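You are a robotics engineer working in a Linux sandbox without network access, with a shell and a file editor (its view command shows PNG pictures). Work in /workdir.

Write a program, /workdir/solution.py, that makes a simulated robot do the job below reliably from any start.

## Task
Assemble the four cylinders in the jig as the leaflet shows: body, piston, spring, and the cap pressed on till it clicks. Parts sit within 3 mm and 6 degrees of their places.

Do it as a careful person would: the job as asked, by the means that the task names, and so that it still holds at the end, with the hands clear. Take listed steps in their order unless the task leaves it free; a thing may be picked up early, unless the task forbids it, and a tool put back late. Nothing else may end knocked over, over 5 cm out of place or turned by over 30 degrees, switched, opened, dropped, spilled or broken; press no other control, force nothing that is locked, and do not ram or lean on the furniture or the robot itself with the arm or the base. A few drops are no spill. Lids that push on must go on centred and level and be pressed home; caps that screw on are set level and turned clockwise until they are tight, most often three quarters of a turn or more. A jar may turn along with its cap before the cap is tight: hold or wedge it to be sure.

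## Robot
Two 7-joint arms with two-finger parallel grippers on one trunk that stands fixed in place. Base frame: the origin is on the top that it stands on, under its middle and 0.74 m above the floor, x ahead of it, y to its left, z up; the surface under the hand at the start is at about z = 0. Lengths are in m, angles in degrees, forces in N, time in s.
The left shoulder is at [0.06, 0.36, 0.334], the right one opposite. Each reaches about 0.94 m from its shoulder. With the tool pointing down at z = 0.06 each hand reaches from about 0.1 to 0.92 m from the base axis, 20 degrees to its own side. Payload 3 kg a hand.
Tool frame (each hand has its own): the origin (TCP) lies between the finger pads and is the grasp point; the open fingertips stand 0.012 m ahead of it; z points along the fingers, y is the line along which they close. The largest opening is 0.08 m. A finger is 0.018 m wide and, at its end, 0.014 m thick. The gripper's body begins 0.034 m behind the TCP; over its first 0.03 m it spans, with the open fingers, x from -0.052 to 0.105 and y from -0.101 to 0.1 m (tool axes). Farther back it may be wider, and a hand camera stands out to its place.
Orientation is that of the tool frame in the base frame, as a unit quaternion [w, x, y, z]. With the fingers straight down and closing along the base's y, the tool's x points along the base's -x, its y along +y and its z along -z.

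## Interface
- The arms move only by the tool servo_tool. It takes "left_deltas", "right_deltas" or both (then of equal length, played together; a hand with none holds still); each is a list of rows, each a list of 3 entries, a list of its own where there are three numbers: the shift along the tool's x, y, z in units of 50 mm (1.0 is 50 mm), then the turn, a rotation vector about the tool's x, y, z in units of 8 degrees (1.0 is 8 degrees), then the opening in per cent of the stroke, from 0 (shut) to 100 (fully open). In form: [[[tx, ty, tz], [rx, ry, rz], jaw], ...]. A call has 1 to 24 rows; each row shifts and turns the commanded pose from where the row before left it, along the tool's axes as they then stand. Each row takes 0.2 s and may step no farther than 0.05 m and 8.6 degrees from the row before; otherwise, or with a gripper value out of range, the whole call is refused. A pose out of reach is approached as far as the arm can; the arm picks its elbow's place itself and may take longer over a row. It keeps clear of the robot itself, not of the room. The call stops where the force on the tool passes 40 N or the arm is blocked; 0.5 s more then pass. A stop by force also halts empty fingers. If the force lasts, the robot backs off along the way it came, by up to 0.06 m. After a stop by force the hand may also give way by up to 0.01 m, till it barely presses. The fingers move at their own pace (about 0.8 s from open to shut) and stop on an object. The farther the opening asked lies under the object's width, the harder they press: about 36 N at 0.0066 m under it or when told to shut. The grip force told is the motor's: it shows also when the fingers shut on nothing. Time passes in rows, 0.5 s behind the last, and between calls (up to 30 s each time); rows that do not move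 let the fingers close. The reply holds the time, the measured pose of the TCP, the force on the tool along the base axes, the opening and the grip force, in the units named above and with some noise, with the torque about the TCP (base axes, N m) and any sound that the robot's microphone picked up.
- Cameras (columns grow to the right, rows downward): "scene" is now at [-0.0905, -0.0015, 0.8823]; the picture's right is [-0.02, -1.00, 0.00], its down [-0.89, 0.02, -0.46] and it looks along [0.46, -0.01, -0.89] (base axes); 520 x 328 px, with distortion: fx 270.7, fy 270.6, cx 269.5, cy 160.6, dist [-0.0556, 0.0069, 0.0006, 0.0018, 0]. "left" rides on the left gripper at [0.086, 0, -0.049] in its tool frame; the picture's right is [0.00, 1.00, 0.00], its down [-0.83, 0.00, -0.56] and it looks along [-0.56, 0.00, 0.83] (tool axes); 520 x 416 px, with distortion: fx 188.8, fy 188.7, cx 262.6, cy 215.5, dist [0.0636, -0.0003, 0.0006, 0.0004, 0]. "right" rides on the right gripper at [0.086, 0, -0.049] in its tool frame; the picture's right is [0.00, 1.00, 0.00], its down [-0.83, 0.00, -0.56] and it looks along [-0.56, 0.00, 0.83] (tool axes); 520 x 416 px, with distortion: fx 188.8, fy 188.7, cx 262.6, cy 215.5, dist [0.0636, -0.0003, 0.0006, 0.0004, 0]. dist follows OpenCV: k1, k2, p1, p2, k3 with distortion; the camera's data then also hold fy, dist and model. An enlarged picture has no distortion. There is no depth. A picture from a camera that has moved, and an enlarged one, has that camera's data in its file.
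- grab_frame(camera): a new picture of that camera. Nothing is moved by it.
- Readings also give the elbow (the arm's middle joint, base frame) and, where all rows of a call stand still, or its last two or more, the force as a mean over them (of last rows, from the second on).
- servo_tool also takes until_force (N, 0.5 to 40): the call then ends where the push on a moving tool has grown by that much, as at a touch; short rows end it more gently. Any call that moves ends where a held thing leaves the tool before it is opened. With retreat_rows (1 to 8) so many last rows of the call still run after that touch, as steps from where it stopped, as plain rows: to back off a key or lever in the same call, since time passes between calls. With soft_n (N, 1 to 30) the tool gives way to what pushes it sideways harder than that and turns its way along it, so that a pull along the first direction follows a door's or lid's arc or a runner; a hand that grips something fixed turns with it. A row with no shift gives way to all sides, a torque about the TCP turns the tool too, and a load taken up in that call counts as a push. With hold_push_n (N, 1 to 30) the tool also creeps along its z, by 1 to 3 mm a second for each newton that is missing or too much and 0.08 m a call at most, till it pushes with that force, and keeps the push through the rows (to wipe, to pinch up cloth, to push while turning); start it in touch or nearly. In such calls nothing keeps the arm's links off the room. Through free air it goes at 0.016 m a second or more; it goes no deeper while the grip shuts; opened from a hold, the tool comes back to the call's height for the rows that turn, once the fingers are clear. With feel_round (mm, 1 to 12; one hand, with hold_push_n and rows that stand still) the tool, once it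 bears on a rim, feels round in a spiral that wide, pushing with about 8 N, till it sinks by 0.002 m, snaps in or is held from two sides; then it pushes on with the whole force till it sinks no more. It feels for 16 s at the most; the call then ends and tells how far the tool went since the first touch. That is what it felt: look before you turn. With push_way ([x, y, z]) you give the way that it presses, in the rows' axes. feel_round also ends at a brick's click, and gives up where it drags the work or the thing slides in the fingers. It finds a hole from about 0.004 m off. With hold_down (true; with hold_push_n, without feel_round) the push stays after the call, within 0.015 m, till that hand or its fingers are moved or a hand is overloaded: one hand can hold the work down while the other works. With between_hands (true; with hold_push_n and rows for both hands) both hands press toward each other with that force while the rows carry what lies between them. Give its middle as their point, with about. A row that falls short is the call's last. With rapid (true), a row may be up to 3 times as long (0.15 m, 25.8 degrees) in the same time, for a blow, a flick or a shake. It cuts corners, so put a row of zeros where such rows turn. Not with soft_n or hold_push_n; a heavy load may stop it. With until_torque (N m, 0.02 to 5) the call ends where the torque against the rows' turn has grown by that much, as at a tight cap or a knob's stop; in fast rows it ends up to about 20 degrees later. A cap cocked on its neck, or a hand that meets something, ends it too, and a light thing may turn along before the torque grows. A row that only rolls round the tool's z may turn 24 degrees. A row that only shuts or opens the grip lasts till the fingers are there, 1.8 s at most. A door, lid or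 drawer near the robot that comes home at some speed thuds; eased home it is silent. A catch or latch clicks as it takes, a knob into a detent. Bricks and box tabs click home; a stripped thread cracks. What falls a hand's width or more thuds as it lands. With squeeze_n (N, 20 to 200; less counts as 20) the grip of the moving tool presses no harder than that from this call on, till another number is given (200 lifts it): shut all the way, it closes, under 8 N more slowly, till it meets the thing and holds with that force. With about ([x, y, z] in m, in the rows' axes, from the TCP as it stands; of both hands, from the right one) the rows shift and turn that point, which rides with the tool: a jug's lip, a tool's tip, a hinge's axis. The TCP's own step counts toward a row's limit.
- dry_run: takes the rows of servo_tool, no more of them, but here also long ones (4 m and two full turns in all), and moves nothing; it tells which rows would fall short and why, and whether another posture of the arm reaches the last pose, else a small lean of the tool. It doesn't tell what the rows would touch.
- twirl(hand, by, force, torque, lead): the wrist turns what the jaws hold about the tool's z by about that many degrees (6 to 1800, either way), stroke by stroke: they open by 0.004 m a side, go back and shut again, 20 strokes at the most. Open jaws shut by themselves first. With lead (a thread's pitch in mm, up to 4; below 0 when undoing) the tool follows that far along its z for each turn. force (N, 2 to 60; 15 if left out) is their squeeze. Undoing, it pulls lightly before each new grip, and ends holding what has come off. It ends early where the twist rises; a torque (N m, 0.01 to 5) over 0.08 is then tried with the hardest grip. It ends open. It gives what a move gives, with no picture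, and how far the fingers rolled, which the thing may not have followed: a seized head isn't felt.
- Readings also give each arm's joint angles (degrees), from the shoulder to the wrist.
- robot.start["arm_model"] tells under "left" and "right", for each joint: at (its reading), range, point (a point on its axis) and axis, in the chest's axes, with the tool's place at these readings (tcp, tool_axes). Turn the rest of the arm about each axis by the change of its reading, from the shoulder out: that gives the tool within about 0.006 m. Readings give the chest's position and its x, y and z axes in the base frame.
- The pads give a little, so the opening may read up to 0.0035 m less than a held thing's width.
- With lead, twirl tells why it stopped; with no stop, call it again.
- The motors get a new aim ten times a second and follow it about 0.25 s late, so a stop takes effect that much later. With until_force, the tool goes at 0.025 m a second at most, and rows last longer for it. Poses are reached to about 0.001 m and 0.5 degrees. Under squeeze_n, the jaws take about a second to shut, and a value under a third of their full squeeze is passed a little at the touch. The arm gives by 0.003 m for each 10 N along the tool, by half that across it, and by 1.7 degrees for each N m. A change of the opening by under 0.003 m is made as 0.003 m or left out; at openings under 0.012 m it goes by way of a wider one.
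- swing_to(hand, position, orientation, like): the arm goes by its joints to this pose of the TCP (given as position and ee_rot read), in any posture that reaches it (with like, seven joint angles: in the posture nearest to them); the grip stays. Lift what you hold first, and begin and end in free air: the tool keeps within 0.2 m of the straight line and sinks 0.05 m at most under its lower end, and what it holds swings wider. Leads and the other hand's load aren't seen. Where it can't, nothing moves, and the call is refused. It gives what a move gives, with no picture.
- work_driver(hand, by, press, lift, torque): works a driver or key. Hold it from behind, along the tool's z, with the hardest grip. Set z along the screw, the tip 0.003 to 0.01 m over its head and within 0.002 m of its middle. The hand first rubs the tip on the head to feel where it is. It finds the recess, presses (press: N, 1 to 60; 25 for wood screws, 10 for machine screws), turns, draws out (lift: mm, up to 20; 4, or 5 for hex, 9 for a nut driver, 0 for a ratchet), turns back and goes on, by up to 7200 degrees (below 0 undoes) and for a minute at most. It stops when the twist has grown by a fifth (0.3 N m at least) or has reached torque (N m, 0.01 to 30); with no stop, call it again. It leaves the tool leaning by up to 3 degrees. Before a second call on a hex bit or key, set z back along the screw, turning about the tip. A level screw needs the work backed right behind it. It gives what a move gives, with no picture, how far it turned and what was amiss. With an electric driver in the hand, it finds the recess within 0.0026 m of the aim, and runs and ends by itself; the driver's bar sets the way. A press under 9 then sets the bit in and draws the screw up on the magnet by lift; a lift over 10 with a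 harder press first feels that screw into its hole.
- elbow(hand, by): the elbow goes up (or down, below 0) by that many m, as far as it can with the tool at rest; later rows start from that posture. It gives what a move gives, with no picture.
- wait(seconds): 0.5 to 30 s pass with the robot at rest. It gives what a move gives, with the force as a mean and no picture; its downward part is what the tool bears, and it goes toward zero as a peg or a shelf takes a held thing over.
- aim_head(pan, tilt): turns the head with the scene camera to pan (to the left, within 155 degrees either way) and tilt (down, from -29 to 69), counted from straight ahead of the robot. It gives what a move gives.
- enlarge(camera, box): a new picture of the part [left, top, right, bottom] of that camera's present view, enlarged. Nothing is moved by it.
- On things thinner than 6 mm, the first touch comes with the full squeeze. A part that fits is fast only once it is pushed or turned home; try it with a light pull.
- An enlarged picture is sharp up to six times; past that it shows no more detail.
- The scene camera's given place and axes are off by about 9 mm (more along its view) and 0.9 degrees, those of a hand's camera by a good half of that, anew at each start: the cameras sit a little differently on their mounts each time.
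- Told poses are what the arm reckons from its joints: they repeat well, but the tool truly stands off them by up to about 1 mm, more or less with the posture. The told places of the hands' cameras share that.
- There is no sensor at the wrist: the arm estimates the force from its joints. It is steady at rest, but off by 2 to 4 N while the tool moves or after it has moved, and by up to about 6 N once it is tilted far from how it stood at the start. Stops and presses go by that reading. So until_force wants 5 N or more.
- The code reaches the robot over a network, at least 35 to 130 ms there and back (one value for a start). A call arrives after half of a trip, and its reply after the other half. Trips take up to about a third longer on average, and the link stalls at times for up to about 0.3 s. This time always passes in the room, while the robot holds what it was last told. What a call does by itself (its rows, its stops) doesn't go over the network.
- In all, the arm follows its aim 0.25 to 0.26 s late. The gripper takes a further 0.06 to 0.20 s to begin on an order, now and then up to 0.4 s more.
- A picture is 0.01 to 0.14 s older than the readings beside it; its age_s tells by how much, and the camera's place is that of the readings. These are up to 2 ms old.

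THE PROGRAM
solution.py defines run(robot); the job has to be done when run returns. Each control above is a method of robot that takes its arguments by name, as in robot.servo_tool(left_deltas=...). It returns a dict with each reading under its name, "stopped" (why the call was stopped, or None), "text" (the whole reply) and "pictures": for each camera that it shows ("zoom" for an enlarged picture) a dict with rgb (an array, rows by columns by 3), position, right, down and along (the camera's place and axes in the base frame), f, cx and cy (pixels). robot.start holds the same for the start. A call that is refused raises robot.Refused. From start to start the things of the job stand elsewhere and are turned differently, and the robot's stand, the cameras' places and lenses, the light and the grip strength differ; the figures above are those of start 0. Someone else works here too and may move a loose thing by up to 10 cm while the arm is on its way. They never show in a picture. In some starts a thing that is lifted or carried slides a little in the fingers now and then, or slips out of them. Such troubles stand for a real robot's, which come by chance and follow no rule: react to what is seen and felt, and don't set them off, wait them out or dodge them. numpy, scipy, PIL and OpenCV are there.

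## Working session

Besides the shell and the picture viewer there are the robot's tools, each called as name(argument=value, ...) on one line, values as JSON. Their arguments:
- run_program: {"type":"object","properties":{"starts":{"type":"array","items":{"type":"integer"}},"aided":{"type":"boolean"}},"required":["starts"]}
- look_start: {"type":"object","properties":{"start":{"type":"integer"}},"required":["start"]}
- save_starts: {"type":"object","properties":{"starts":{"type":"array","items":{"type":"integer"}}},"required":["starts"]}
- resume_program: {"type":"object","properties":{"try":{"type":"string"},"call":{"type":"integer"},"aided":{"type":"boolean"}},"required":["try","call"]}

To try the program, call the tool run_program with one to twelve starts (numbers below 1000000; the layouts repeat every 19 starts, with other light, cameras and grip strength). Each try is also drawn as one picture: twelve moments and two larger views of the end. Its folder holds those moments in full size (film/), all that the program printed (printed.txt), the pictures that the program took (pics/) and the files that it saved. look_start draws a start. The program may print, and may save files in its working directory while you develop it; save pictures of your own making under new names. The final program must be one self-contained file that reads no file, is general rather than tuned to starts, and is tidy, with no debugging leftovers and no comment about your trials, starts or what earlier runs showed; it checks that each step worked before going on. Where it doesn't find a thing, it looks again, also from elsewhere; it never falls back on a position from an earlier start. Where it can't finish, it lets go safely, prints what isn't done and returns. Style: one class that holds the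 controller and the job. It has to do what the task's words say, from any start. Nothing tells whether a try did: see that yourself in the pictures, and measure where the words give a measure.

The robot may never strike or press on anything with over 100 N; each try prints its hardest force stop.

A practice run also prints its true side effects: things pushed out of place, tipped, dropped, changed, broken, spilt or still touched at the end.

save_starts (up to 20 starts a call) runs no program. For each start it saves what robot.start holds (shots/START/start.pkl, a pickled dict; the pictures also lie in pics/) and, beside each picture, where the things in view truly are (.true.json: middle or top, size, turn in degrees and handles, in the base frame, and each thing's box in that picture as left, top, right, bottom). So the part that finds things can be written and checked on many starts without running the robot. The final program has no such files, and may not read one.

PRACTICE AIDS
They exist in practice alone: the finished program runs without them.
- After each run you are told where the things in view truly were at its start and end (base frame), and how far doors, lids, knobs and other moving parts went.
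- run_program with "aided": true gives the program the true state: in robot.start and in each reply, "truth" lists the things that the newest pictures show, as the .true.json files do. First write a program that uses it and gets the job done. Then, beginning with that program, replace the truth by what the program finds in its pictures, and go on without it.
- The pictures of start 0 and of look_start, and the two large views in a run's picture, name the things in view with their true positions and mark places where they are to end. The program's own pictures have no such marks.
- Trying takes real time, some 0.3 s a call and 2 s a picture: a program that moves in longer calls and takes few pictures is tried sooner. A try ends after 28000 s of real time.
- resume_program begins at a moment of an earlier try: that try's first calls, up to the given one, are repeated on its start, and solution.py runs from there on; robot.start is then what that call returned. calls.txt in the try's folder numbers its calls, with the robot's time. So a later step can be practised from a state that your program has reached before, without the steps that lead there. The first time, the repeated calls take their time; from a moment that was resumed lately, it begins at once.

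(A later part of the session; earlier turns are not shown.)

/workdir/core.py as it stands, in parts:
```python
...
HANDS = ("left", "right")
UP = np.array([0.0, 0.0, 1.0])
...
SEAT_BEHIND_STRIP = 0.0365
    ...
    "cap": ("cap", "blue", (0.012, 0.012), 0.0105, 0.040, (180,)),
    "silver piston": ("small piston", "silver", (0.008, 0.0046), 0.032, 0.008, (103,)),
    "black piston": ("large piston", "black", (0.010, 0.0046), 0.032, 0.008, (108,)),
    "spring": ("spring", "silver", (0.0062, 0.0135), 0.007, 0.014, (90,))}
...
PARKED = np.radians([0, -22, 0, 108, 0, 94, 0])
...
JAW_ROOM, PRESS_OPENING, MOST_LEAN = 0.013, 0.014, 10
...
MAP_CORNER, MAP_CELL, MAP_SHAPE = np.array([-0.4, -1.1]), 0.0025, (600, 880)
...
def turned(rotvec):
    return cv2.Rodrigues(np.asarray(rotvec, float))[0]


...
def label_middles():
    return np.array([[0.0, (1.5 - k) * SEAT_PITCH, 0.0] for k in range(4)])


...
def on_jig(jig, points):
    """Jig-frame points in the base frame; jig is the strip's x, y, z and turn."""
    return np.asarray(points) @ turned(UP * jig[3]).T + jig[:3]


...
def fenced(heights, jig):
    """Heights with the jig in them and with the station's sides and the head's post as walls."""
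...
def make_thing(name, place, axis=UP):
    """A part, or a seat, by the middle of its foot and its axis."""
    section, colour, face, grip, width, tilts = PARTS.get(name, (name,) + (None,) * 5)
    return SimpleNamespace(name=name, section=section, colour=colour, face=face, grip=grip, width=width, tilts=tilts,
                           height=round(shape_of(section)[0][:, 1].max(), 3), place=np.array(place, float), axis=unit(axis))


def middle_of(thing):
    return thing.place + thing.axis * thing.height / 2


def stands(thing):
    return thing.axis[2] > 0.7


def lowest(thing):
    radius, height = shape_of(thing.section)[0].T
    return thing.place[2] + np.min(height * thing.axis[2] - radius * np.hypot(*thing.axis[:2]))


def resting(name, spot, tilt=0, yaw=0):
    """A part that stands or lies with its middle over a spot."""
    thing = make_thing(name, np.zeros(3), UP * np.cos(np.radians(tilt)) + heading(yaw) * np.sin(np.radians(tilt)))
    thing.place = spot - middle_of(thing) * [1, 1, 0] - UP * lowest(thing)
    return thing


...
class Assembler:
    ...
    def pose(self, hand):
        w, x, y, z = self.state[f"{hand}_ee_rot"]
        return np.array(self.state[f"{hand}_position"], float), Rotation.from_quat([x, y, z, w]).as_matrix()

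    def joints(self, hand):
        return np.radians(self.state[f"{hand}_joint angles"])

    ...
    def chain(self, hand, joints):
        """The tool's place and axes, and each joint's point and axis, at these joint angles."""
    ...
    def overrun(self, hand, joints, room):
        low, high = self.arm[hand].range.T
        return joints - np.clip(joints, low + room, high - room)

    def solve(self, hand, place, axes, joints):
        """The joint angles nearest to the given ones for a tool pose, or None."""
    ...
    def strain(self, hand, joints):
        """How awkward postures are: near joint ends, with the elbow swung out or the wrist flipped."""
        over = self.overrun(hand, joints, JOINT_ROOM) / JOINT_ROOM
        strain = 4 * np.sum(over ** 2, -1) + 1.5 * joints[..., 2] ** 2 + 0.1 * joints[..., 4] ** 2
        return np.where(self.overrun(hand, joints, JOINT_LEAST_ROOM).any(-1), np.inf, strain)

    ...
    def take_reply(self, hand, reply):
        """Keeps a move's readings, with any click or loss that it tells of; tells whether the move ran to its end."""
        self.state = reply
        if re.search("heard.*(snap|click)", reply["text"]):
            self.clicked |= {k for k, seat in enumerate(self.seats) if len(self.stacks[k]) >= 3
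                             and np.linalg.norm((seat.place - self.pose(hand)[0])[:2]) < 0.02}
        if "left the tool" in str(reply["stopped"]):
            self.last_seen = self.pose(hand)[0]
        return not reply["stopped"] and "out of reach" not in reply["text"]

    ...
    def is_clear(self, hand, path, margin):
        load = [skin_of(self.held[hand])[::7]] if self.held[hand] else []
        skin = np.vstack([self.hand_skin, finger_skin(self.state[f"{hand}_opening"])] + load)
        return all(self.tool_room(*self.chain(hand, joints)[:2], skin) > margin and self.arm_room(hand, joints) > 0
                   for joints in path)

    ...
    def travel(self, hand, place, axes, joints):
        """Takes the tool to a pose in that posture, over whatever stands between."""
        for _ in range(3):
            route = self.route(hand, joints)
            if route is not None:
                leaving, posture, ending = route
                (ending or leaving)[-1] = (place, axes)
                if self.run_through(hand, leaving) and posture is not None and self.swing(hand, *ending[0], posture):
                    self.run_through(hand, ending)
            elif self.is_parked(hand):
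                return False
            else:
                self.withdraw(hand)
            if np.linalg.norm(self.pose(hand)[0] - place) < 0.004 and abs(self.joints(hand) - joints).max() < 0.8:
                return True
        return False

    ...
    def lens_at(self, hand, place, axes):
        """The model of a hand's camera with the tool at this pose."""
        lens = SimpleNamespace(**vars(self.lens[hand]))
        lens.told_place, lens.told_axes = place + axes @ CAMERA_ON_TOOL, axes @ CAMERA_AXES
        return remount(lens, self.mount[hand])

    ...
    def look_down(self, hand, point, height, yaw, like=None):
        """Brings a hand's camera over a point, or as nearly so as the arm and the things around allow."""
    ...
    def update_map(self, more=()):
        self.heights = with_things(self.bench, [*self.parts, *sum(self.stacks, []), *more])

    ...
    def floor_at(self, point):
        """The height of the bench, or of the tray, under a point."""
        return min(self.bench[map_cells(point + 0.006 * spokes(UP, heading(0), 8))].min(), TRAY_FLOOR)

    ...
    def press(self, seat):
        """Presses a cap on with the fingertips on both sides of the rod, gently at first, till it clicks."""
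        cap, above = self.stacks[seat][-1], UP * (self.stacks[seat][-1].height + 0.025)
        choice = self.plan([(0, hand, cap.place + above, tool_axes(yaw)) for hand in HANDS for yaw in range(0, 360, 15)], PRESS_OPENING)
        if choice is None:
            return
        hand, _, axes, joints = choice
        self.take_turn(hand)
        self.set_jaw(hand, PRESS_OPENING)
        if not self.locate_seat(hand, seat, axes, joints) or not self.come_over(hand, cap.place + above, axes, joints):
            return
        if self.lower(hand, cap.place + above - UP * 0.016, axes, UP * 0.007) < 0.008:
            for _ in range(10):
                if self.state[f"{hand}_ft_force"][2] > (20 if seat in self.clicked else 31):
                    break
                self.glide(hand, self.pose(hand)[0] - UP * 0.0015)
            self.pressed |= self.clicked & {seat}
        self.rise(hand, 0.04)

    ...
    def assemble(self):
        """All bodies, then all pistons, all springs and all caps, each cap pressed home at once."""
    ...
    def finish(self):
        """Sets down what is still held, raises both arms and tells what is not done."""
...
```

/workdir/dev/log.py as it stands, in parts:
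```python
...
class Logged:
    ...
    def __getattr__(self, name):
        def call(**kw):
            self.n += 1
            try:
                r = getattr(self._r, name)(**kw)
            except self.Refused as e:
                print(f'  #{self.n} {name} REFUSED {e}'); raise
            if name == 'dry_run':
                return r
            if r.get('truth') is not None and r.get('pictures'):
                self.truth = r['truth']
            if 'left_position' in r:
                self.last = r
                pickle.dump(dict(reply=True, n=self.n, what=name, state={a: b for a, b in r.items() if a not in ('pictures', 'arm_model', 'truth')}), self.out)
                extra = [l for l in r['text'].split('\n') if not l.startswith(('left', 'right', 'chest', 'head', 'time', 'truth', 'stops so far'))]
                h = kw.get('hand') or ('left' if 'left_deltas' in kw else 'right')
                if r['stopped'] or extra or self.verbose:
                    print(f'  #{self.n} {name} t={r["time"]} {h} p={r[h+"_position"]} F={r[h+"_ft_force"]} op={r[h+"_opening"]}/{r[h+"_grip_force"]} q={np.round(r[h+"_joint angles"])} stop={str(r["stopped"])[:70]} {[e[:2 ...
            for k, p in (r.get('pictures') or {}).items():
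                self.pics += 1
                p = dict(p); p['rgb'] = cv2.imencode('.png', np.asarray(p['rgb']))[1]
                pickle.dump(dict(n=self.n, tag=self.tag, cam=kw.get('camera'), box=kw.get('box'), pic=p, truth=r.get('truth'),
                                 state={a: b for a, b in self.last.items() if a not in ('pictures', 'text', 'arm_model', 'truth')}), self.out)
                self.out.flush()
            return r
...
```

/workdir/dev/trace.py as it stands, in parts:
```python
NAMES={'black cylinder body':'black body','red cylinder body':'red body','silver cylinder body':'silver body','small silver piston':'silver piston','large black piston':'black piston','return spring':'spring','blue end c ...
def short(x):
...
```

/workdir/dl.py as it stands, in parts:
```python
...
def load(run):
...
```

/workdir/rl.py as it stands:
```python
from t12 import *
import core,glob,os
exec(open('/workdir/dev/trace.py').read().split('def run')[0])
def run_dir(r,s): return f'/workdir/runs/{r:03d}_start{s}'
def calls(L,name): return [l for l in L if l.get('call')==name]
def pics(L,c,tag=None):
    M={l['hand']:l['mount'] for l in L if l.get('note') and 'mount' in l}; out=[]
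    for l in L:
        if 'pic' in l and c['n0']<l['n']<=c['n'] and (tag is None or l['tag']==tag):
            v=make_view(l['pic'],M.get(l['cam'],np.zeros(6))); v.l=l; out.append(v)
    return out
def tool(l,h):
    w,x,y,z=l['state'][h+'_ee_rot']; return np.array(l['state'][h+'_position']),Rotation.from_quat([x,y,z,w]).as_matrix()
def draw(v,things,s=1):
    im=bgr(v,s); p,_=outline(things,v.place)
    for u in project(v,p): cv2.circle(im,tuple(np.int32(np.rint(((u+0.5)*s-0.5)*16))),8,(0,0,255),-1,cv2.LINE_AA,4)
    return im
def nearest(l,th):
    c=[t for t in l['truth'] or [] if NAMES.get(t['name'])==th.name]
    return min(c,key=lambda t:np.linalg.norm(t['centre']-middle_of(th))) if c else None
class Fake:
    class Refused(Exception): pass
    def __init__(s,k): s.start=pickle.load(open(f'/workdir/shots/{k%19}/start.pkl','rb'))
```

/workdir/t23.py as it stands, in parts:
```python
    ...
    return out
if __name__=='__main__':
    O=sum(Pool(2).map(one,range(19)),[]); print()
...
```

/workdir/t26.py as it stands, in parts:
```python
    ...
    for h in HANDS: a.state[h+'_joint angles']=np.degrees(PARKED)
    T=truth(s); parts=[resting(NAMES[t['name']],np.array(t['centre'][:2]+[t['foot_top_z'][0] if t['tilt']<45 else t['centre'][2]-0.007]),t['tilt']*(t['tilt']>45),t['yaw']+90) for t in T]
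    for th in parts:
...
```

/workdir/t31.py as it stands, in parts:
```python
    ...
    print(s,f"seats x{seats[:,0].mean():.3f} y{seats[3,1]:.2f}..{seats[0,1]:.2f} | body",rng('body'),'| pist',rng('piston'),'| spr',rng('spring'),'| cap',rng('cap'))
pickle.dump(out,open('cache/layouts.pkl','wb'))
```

```bash
cd /workdir && cat > kinsim.py <<'E'
# offline planning test: kinematics only, vision stubbed with the truth
from rl import *
import core, copy
LAY=pickle.load(open('cache/layouts.pkl','rb'))
class Kin(Fake):
    def bind(s,a):
        s.a=a; s.q={h:PARKED.copy() for h in HANDS}; s.op={h:0.08 for h in HANDS}; s.n=0; s.bad=[]; s.minroom=1; s.swings=0; s.maxq4=0; s.snap=False
    def reply(s,text=''):
        r={'stopped':None,'text':text}
        for h in HANDS:
            p,R=s.a.chain(h,s.q[h])[:2]; x,y,z,w=Rotation.from_matrix(R).as_quat()
            r.update({h+'_position':p,h+'_ee_rot':[w,x,y,z],h+'_joint angles':np.degrees(s.q[h]),h+'_opening':s.op[h],h+'_ft_force':[0,0,25 if s.snap else 0]})
        return r
    def servo_tool(s,**kw):
        s.n+=1; h='left' if 'left_deltas' in kw else 'right'; p,R=s.a.chain(h,s.q[h])[:2]; text=''
        for sh,tu,jaw in kw[h+'_deltas']:
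            assert np.linalg.norm(sh)<=1.0001 and np.linalg.norm(tu)*8<=8.6
            p=p+R@np.array(sh)*0.05; R=R@turned(np.radians(np.array(tu)*8))
            q=s.a.solve(h,p,R,s.q[h])
            if q is None or s.a.overrun(h,q,0).any(): s.bad.append('reach'); return s.reply('out of reach')
            s.q[h]=q; s.maxq4=max(s.maxq4,np.degrees(q[3]))
            s.op[h]=jaw*0.0008 if jaw else (s.a.held[h].width-0.001 if s.a.held[h] else 0)
        s.snap=abs(s.op[h]-PRESS_OPENING)<1e-4 and p[2]<0.06
        return s.reply('heard: snap' if s.snap else '')
    def swing_to(s,hand,position,orientation,like):
        s.n+=1; s.swings+=1; w,x,y,z=orientation
        s.q[hand]=s.a.solve(hand,np.array(position),Rotation.from_quat([x,y,z,w]).as_matrix(),np.radians(like)); return s.reply()
class Blind(Assembler):
    def measure(self,hand,things,reach,yaw,like=None):
        ok=self.look_down(hand,middle_of(things[0]),0.16,yaw,like)
        if not ok: self.ev.append('nolook:'+short(things[0])); return None
        lens=self.lens_at(hand,*self.pose(hand)); d=lens.place-middle_of(things[0]); sl=np.linalg.norm(d[:2])/d[2]
        if sl>0.1: self.ev.append(f'slant{sl:.1f}:{things[0].name}')
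        self.saved=things[0]; return things
    def line_up(self,hand,seat): return self.seats[seat].place
    def enlarge(self,*a): return None
    def search_near(self,hand,name,point): self.ev.append('search:'+name); self.parts.append(self.picked)
    def pick(self,thing,seat): self.picked=thing; return super().pick(thing,seat)
    def put_down(self,hand):
        n=self.held[hand].name; super().put_down(hand); self.ev.append('down:'+n+short(self.parts[-1].place)+('' if stands(self.parts[-1]) else 'LYING'))
    def withdraw(self,hand): self.ev.append('withdraw'); super().withdraw(hand)
    def lower(self,hand,place,axes,stretch):
        self.log.append((hand[0],round(np.degrees(np.arcsin(axes[2,0]))),round(float(self.strain(hand,self.joints(hand))),1))); return super().lower(hand,place,axes,stretch)
core.is_seen_in_place=lambda *a:True
def test(s,shift=(0,0)):
    J,bench,T=LAY[s]; R=Kin(s); a=Blind(R); R.bind(a); a.state=R.reply(); a.ev=[]; a.log=[]; d=np.r_[shift,0]
    jig=J['left']+np.r_[d,0]; a.jig={h:jig for h in HANDS}
    b=np.where(bench>1,0,bench); a.bench=fenced(np.roll(b,np.rint(np.array(shift)/MAP_CELL).astype(int),(0,1)),jig)
    a.parts=[resting(NAMES[t['name']],d+np.array(t['centre'][:2]+[t['foot_top_z'][0] if t['tilt']<45 else t['centre'][2]-0.007]),t['tilt']*(t['tilt']>45),t['yaw']+90) for t in T]
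    for th in a.parts:
        if th.name=='spring': th.place+=UP*(a.floor_at(middle_of(th))-lowest(th))
    for label,colour in zip(label_middles(),('black','red','silver','black')):
        a.wanted.append([colour+' body','silver piston' if colour=='black' else 'black piston','spring','cap']); a.stacks.append([]); a.seats.append(make_thing('seat',on_jig(jig,label+[SEAT_BEHIND_STRIP,0,0])))
    a.update_map(); t0=time.time()
    try: a.assemble()
    except RuntimeError as e: a.ev.append('STOP '+str(e))
    a.finish()
    print(s,shift,[len(x) for x in a.stacks],len(a.pressed),'calls',R.n,'swings',R.swings,'q4 %.0f'%R.maxq4,'maxstrain',max(l[2] for l in a.log),'tilts',sorted(l[1] for l in a.log if l[1]),R.bad,*a.ev,'%.0fs'%(time.time()-t0),flush=True)
    return a
if __name__=='__main__':
    shift=tuple(map(float,sys.argv[1].split(',')))
    for s in map(int,sys.argv[2:]): test(s,shift)
E
export OMP_NUM_THREADS=1; (python3 kinsim.py 0,0 0 1 2 3 4 5 6 7 8 9 > /tmp/k1.txt 2>&1 & python3 kinsim.py 0,0 10 11 12 13 14 15 16 17 18 > /tmp/k2.txt 2>&1; wait); cat /tmp/k1.txt /tmp/k2.txt | cut -c1-420
```

```text
0 (0.0, 0.0) [4, 4, 4, 4] 4 calls 298 swings 12 q4 162 maxstrain 0.7 tilts [-20, -20, -10, -10, -10, -10, -10, -10, -10, 15, 15, 15, 15, 15, 15, 30, 30, 30, 30, 42, 42, 46] [] down:spring[170.0, 1.8, 0.0] slant0.2:cap 25s
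1 (0.0, 0.0) [4, 4, 4, 4] 4 calls 320 swings 15 q4 171 maxstrain 2.6 tilts [-22, -20, -20, -20, -10, -10, -10, -10, -10, -10, -10, -10, 15, 15, 15, 15, 15, 15, 30, 30, 42, 46] [] slant0.2:spring down:spring[170.0, -27.2, 0.0] down:spring[504.0, -327.0, 0.0] slant0.2:cap 27s
2 (0.0, 0.0) [4, 4, 4, 4] 4 calls 352 swings 27 q4 171 maxstrain 7.3 tilts [-20, -20, -20, -20, -20, -10, -10, -10, -10, -10, -10, -10, -10, 15, 15, 30, 30, 30, 30, 30, 30, 42, 42, 46] [] withdraw down:black piston[650.0, 40.0, 0.0] down:spring[530.0, 88.3, 0.0] 42s
3 (0.0, 0.0) [4, 4, 4, 4] 4 calls 305 swings 16 q4 163 maxstrain 0.5 tilts [-20, -20, -10, -10, -10, -10, -10, -10, 15, 15, 15, 15, 15, 15, 15, 15, 15, 15, 30, 30] ['reach'] search:silver piston withdraw withdraw 30s
4 (0.0, 0.0) [4, 4, 4, 4] 4 calls 280 swings 8 q4 164 maxstrain 1.0 tilts [-20, -20, -10, -10, 15, 15, 15, 15, 15, 15, 30, 30, 42, 42] [] slant0.2:red body slant0.2:black body slant0.2:cap 23s
5 (0.0, 0.0) [4, 4, 4, 4] 4 calls 322 swings 13 q4 169 maxstrain 2.0 tilts [-20, -20, -10, -10, 15, 15, 15, 15, 30, 30, 46, 46] ['reach'] down:spring[410.0, -160.7, 0.0] down:spring[414.7, -178.1, 0.0] slant0.2:cap 24s
6 (0.0, 0.0) [4, 4, 4, 4] 4 calls 284 swings 9 q4 163 maxstrain 0.6 tilts [-20, -20, -10, -10, 15, 15, 15, 15, 15, 15, 15, 15, 30, 30, 30, 30] [] 23s
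7 (0.0, 0.0) [4, 4, 4, 4] 4 calls 293 swings 10 q4 171 maxstrain 2.1 tilts [-10, -10, -10, -10, -10, -10, 15, 15, 15, 15, 15, 15, 30, 30] ['reach', 'reach', 'reach'] withdraw withdraw withdraw 24s
8 (0.0, 0.0) [4, 4, 4, 4] 4 calls 301 swings 11 q4 161 maxstrain 0.7 tilts [-20, -20, -20, -10, -10, -10, -10, 15, 15, 15, 15, 15, 15, 15, 15, 42, 42, 46] [] slant0.2:spring down:spring[163.0, 6.0, 0.0] slant0.2:cap 23s
9 (0.0, 0.0) [4, 4, 4, 4] 4 calls 300 swings 17 q4 171 maxstrain 0.8 tilts [-20, -20, -20, -20, -10, -10, -10, -10, 15, 15, 30, 30, 30, 30, 42, 42, 42, 42] [] slant0.2:silver body slant0.2:black body slant0.2:spring 26s
10 (0.0, 0.0) [4, 4, 4, 4] 4 calls 294 swings 8 q4 168 maxstrain 2.0 tilts [-22, -20, -20, -10, -10, -10, -10, 15, 15, 15, 15, 15, 15, 30, 30, 42] [] slant0.2:black body down:spring[492.8, -260.0, 0.0] 26s
11 (0.0, 0.0) [4, 4, 4, 4] 4 calls 287 swings 10 q4 168 maxstrain 1.9 tilts [-20, -20, -10, -10, -10, -10, -10, -10, 15, 15, 15, 15, 15, 15, 30, 30] [] slant0.2:cap 24s
12 (0.0, 0.0) [4, 4, 4, 4] 4 calls 277 swings 8 q4 172 maxstrain 2.5 tilts [-20, -20, -10, -10, -10, -10, 15, 15, 15, 15, 30, 30, 30, 30, 42, 42] [] slant0.2:black piston 26s
13 (0.0, 0.0) [4, 4, 4, 4] 4 calls 291 swings 9 q4 168 maxstrain 1.9 tilts [-20, -20, -20, -10, -10, -10, -10, 15, 15, 15, 15, 30, 30, 30, 30, 46] [] slant0.2:red body down:spring[163.0, 14.0, 0.0] 27s
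14 (0.0, 0.0) [4, 4, 4, 4] 4 calls 280 swings 5 q4 162 maxstrain 0.5 tilts [-10, -10, -10, -10, -10, -10, 15, 15, 15, 15, 15, 15] [] 22s
15 (0.0, 0.0) [4, 4, 4, 4] 4 calls 283 swings 8 q4 163 maxstrain 0.3 tilts [-20, -20, -20, -20, -20, -10, -10, 15, 15, 15, 15, 15, 15, 15, 15, 15, 15, 30, 30, 30, 30, 46] [] slant0.2:black body down:spring[170.0, -28.1, 0.0] slant0.2:cap 24s
16 (0.0, 0.0) [4, 4, 4, 4] 4 calls 283 swings 11 q4 161 maxstrain 0.6 tilts [-20, -20, -10, -10, -10, -10, -10, -10, -10, -10, 15, 15, 15, 15] [] slant0.2:red body slant0.2:silver body slant0.2:cap slant0.2:cap 22s
17 (0.0, 0.0) [4, 4, 4, 4] 4 calls 293 swings 16 q4 164 maxstrain 1.1 tilts [-20, -20, -20, -20, -20, -20, -10, -10, 15, 15, 15, 15, 15, 15, 30, 30, 30, 30] [] 25s
18 (0.0, 0.0) [4, 4, 4, 4] 4 calls 301 swings 15 q4 168 maxstrain 0.8 tilts [-20, -10, -10, -10, -10, -10, -10, -10, -10, 15, 15, 15, 15, 15, 15, 15, 15, 15, 15, 30, 30, 46] [] slant0.2:silver body down:spring[163.0, 6.0, 0.0] slant0.2:cap 25s
```

run_program(starts=[0,2,5,8], aided=true)

```text
start 0: the program ran to its end; ended at 957 s after 631 calls; force stops 0; side effects: none; picture: runs/020_start0/film.png
truly, at the start (base frame, m): black cylinder body middle [0.368, 0.18, 0.041], turned -90.0 degrees; small silver piston middle [0.397, -0.223, 0.024], turned -91.0 degrees; return spring middle [0.39, 0.07, 0.007], turned 67.0 degrees; red cylinder body middle [0.431, 0.343, 0.017], turned -89.0 degrees; large black piston middle [0.277, -0.22, 0.024], turned -91.0 degrees; return spring middle [0.521, -0.101, 0.007], turned -16.0 degrees; silver cylinder body middle [0.287, 0.341, 0.017], turned -89.0 degrees; large black piston middle [0.457, -0.225, 0.024], turned -91.0 degrees; return spring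 middle [0.389, 0.241, 0.007], turned -171.0 degrees; black cylinder body middle [0.359, 0.342, 0.017], turned -89.0 degrees; small silver piston middle [0.337, -0.222, 0.024], turned -91.0 degrees; return spring middle [0.512, 0.03, 0.007], turned 144.0 degrees; blue end cap middle [0.219, -0.415, 0.01], turned -87.0 degrees; blue end cap middle [0.287, -0.412, 0.01], turned -87.0 degrees; blue end cap middle [0.355, -0.408, 0.01], turned -87.0 degrees; blue end cap middle [0.423, -0.405, 0.01], turned -87.0 degrees
truly, at the end (base frame, m): black cylinder body middle [0.298, 0.082, 0.027], turned -105.0 degrees; small silver piston middle [0.299, -0.121, 0.037], turned -92.0 degrees; return spring middle [0.298, -0.122, 0.029], turned 7.0 degrees; red cylinder body middle [0.297, 0.014, 0.027], turned -12.0 degrees; large black piston middle [0.297, 0.015, 0.037], turned -61.0 degrees; return spring middle [0.299, -0.053, 0.029], turned -151.0 degrees; silver cylinder body middle [0.298, -0.054, 0.027], turned -59.0 degrees; large black piston middle [0.298, -0.054, 0.037], turned -138.0 degrees; return spring middle [0.297, 0.082, 0.029], turned -156.0 degrees; black cylinder body middle [0.299, -0.122, 0.027], turned -44.0 degrees; small silver piston middle [0.298, 0.082, 0.037], turned -61.0 degrees; return spring middle [0.298, 0.014, 0.029], turned 8.0 degrees; blue end cap middle [0.299, -0.055, 0.043], turned -117.0 degrees; blue end cap middle [0.297, 0.014, 0.043], turned -162.0 degrees; blue end cap middle [0.297, 0.082, 0.043], turned 93.0 degrees; blue end cap middle [0.299, -0.121, 0.043], turned -89.0 degrees
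Not done: cylinder 1 from the left lacks its cap's click.
 Not done: cylinder 2 from the left lacks its cap's click.
 Not done: cylinder 3 from the left lacks its cap's click.
 Not done: cylinder 4 from the left lacks its cap's click.
stacks [4, 4, 4, 4] pressed [] calls 631 pics 196 time 957.3 put_down@337 measure@345 search_near@348 measure@401 measure@405 measure@410 measure@412 measure@415 measure@417 measure@420 measure@422 measure@425 measure@427 measure@430 measure@432 measure@435 measure@437 measure@440 measure@442 measure@466 measure@468 measure@471 measure@473 measure@476 measure@478 measure@481 measure@483 measure@486 measure@488 measure@491 measure@493 measure@496 measure@498 measure@501 measure@503 measure@524 measure@526 measure@530 measure@532 measure@535 measure@537 measure@540 measure@542 measure@545 measure@547 measure@550 measure@552 measure@555 measure@557 measure@560 measure@562 measure@583 measure@585 measure@589 measure@591 measure@596 measure@598 measure@602 measure@604 measure@607 measure@609 measure@612 measure@614 measure@619 measure@621 measure@624 measure@626

start 2: the program ran to its end; ended at 1177 s after 918 calls; force stops 112, the hardest at 79 N; side effects: pressed on wally- with the arm or base; picture: runs/020_start2/film.png
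truly, at the start (base frame, m): black cylinder body middle [0.368, -0.02, 0.041], turned -90.0 degrees; small silver piston middle [0.428, -0.44, 0.024], turned -89.0 degrees; red cylinder body middle [0.405, 0.117, 0.017], turned -91.0 degrees; large black piston middle [0.308, -0.442, 0.024], turned -89.0 degrees; silver cylinder body middle [0.261, 0.119, 0.017], turned -91.0 degrees; large black piston middle [0.488, -0.44, 0.024], turned -89.0 degrees; return spring middle [0.483, -0.168, 0.007], turned 33.0 degrees; black cylinder body middle [0.333, 0.118, 0.017], turned -91.0 degrees; small silver piston middle [0.368, -0.441, 0.024], turned -89.0 degrees; return spring middle [0.507, -0.661, 0.007], turned 70.0 degrees; blue end cap middle [0.232, -0.559, 0.01], turned -98.0 degrees; blue end cap middle [0.299, -0.568, 0.01], turned -98.0 degrees; blue end cap middle [0.367, -0.577, 0.01], turned -98.0 degrees; blue end cap middle [0.434, -0.586, 0.01], turned -98.0 degrees; leaflet middle [0.648, -0.296, 0.133], turned -91.0 degrees; long green tray middle [0.398, -0.441, 0.005], turned -89.0 degrees
truly, at the end (base frame, m): black cylinder body middle [0.298, -0.118, 0.027], turned -60.0 degrees; small silver piston middle [0.298, -0.322, 0.037], turned -45.0 degrees; return spring middle [0.437, 0.095, 0.01], turned -91.0 degrees; red cylinder body middle [0.298, -0.187, 0.027], turned -150.0 degrees; large black piston middle [0.299, -0.187, 0.037], turned -105.0 degrees; return spring middle [0.298, -0.118, 0.029], turned -102.0 degrees; silver cylinder body middle [0.298, -0.254, 0.027], turned -136.0 degrees; large black piston middle [0.723, 0.091, 0.02], turned -15.0 degrees; return spring middle [0.3, -0.187, 0.029], turned -1.0 degrees;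 black cylinder body middle [0.298, -0.321, 0.027], turned -61.0 degrees; small silver piston middle [0.299, -0.117, 0.037], turned -29.0 degrees; return spring middle [0.262, 0.01, 0.007], turned 132.0 degrees; blue end cap middle [0.299, -0.568, 0.01], turned -98.0 degrees; blue end cap middle [0.367, -0.577, 0.01], turned -98.0 degrees; blue end cap middle [0.434, -0.586, 0.01], turned -98.0 degrees
Stopped: there is no room to set a spring down.
 Not done: cylinder 1 from the left lacks cap.
 Not done: cylinder 2 from the left lacks cap.
 Not done: cylinder 3 from the left lacks black piston, spring, cap.
 Not done: cylinder 4 from the left lacks spring, cap.
stacks [3, 3, 1, 2] pressed [] calls 918 pics 222 time 1176.6 withdraw@250 insert@248 put_down@252 measure@259 search_near@274 measure@341 search_near@356 search_near@389 measure@443 search_near@461 measure@541 search_near@556 search_all@648 search_all@723 withdraw@810 insert@808 put_down@812 insert@891 put_down@909

start 5: the program ran to its end; ended at 1100 s after 727 calls; force stops 1, the hardest at 40 N; side effects: none; picture: runs/020_start5/film.png
truly, at the start (base frame, m): black cylinder body middle [0.388, 0.181, 0.043], turned 93.0 degrees; small silver piston middle [0.404, -0.262, 0.024], turned -90.0 degrees; red cylinder body middle [0.469, 0.305, 0.017], turned -80.0 degrees; large black piston middle [0.284, -0.261, 0.024], turned -90.0 degrees; return spring middle [0.484, -0.006, 0.007], turned 131.0 degrees; silver cylinder body middle [0.327, 0.28, 0.017], turned -80.0 degrees; large black piston middle [0.464, -0.262, 0.024], turned -90.0 degrees; return spring middle [0.575, -0.365, 0.007], turned 88.0 degrees; black cylinder body middle [0.398, 0.292, 0.017],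 turned -80.0 degrees; small silver piston middle [0.344, -0.261, 0.024], turned -90.0 degrees; blue end cap middle [0.316, -0.39, 0.01], turned -89.0 degrees; blue end cap middle [0.384, -0.389, 0.01], turned -89.0 degrees; blue end cap middle [0.452, -0.387, 0.01], turned -89.0 degrees; blue end cap middle [0.52, -0.386, 0.01], turned -89.0 degrees; leaflet middle [0.642, -0.08, 0.133], turned -90.0 degrees; pressure gauge middle [0.473, 0.437, 0.027], turned -90.0 degrees
truly, at the end (base frame, m): black cylinder body middle [0.298, 0.081, 0.027], turned 72.0 degrees; small silver piston middle [0.298, -0.123, 0.037], turned -120.0 degrees; return spring middle [0.298, 0.081, 0.029], turned 121.0 degrees; red cylinder body middle [0.298, 0.014, 0.027], turned -35.0 degrees; large black piston middle [0.298, 0.014, 0.037], turned -74.0 degrees; return spring middle [0.299, 0.014, 0.029], turned 101.0 degrees; silver cylinder body middle [0.298, -0.053, 0.027], turned -110.0 degrees; large black piston middle [0.298, -0.054, 0.037], turned -105.0 degrees; return spring middle [0.299, -0.122, 0.029], turned -23.0 degrees; black cylinder body middle [0.298, -0.123, 0.027], turned -140.0 degrees; small silver piston middle [0.298, 0.081, 0.037], turned -45.0 degrees; return spring middle [0.299, -0.055, 0.029], turned 7.0 degrees; blue end cap middle [0.298, 0.081, 0.043], turned 76.0 degrees; blue end cap middle [0.298, 0.014, 0.043], turned -164.0 degrees; blue end cap middle [0.298, -0.053, 0.043], turned -30.0 degrees; blue end cap middle [0.298, -0.122, 0.043], turned -89.0 degrees
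Not done: cylinder 1 from the left lacks its cap's click.
 Not done: cylinder 2 from the left lacks its cap's click.
 Not done: cylinder 3 from the left lacks its cap's click.
 Not done: cylinder 4 from the left lacks its cap's click.
stacks [4, 4, 4, 4] pressed [] calls 727 pics 210 time 1099.6 put_down@313 measure@319 search_near@321 put_down@338 search_near@376 withdraw@400 withdraw@411 put_down@411 measure@424 search_near@427 search_near@457 measure@487 measure@489 measure@492 measure@494 measure@497 measure@499 measure@502 measure@504 measure@507 measure@509 measure@512 measure@514 measure@517 measure@519 measure@551 measure@553 measure@556 measure@558 measure@562 withdraw@564 measure@564 measure@569 measure@571 measure@574 withdraw@576 measure@576 measure@581 measure@583 measure@586 withdraw@588 measure@588 measure@593 measure@595 measure@618 measure@620 measure@623 measure@625 measure@630 measure@632 measure@635 measure@637 measure@640 measure@642 measure@645 measure@647 measure@650 measure@652 measure@655 measure@657 measure@681 measure@684 measure@687 measure@689 measure@692 measure@694 measure@699 measure@701 measure@704 measure@706 measure@709 measure@711 measure@714 measure@716 measure@721 measure@723

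start 8: the program ran to its end; ended at 1299 s after 963 calls; force stops 0; side effects: none; picture: runs/020_start8/film.png
truly, at the start (base frame, m): black cylinder body middle [0.368, 0.23, 0.041], turned -90.0 degrees; small silver piston middle [0.427, -0.205, 0.024], turned -94.0 degrees; red cylinder body middle [0.431, 0.363, 0.017], turned -95.0 degrees; large black piston middle [0.307, -0.196, 0.024], turned -94.0 degrees; return spring middle [0.486, 0.268, 0.011], turned 65.0 degrees; silver cylinder body middle [0.287, 0.376, 0.017], turned -95.0 degrees; large black piston middle [0.486, -0.21, 0.024], turned -94.0 degrees; return spring middle [0.418, 0.146, 0.007], turned -122.0 degrees; black cylinder body middle [0.359, 0.369, 0.017], turned -95.0 degrees; small silver piston middle [0.367, -0.201, 0.024], turned -94.0 degrees; return spring middle [0.37, -0.061, 0.007], turned -100.0 degrees; blue end cap middle [0.271, -0.335, 0.01], turned -101.0 degrees; blue end cap middle [0.338, -0.348, 0.01], turned -101.0 degrees; blue end cap middle [0.405, -0.361, 0.01], turned -101.0 degrees; blue end cap middle [0.472, -0.373, 0.01], turned -101.0 degrees; leaflet middle [0.642, -0.03, 0.133], turned -90.0 degrees
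truly, at the end (base frame, m): black cylinder body middle [0.297, 0.132, 0.027], turned -76.0 degrees; small silver piston middle [0.297, -0.073, 0.037], turned -64.0 degrees; return spring middle [0.3, 0.064, 0.029], turned -67.0 degrees; red cylinder body middle [0.299, 0.064, 0.027], turned -110.0 degrees; large black piston middle [0.299, 0.064, 0.037], turned -36.0 degrees; return spring middle [0.486, 0.268, 0.011], turned 65.0 degrees; silver cylinder body middle [0.299, -0.004, 0.027], turned -125.0 degrees; large black piston middle [0.299, -0.004, 0.037], turned -140.0 degrees; return spring middle [0.298, 0.13, 0.029], turned -122.0 degrees; black cylinder body middle [0.298, -0.072, 0.027], turned -110.0 degrees; small silver piston middle [0.297, 0.131, 0.037], turned -66.0 degrees; return spring middle [0.3, -0.004, 0.029], turned 138.0 degrees; blue end cap middle [0.297, 0.132, 0.043], turned -116.0 degrees; blue end cap middle [0.299, 0.064, 0.043], turned -10.0 degrees; blue end cap middle [0.299, -0.004, 0.043], turned -10.0 degrees; blue end cap middle [0.472, -0.373, 0.01], turned -101.0 degrees
Not done: cylinder 1 from the left lacks its cap's click.
 Not done: cylinder 2 from the left lacks its cap's click.
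 Not done: cylinder 3 from the left lacks its cap's click.
 Not done: cylinder 4 from the left lacks spring, cap.
stacks [4, 4, 4, 2] pressed [] calls 963 pics 386 time 1298.9 measure@315 search_near@317 measure@325 search_near@327 measure@336 search_near@338 put_down@368 measure@376 search_near@378 put_down@408 search_all@436 search_near@525 search_near@564 search_all@586 search_all@661 measure@739 search_near@742 measure@782 measure@786 measure@789 measure@791 measure@794 measure@796 measure@801 measure@803 measure@806 measure@808 measure@811 measure@813 measure@816 measure@818 measure@823 measure@825 measure@853 measure@855 measure@859 measure@861 measure@866 measure@868 measure@873 measure@875 measure@878 measure@880 measure@884 measure@886 measure@889 measure@891 measure@896 measure@898 measure@921 measure@923 measure@926 measure@928 measure@932 measure@934 measure@937 measure@939 measure@942 measure@944 measure@947 measure@949 measure@952 measure@954 measure@957 measure@959
```

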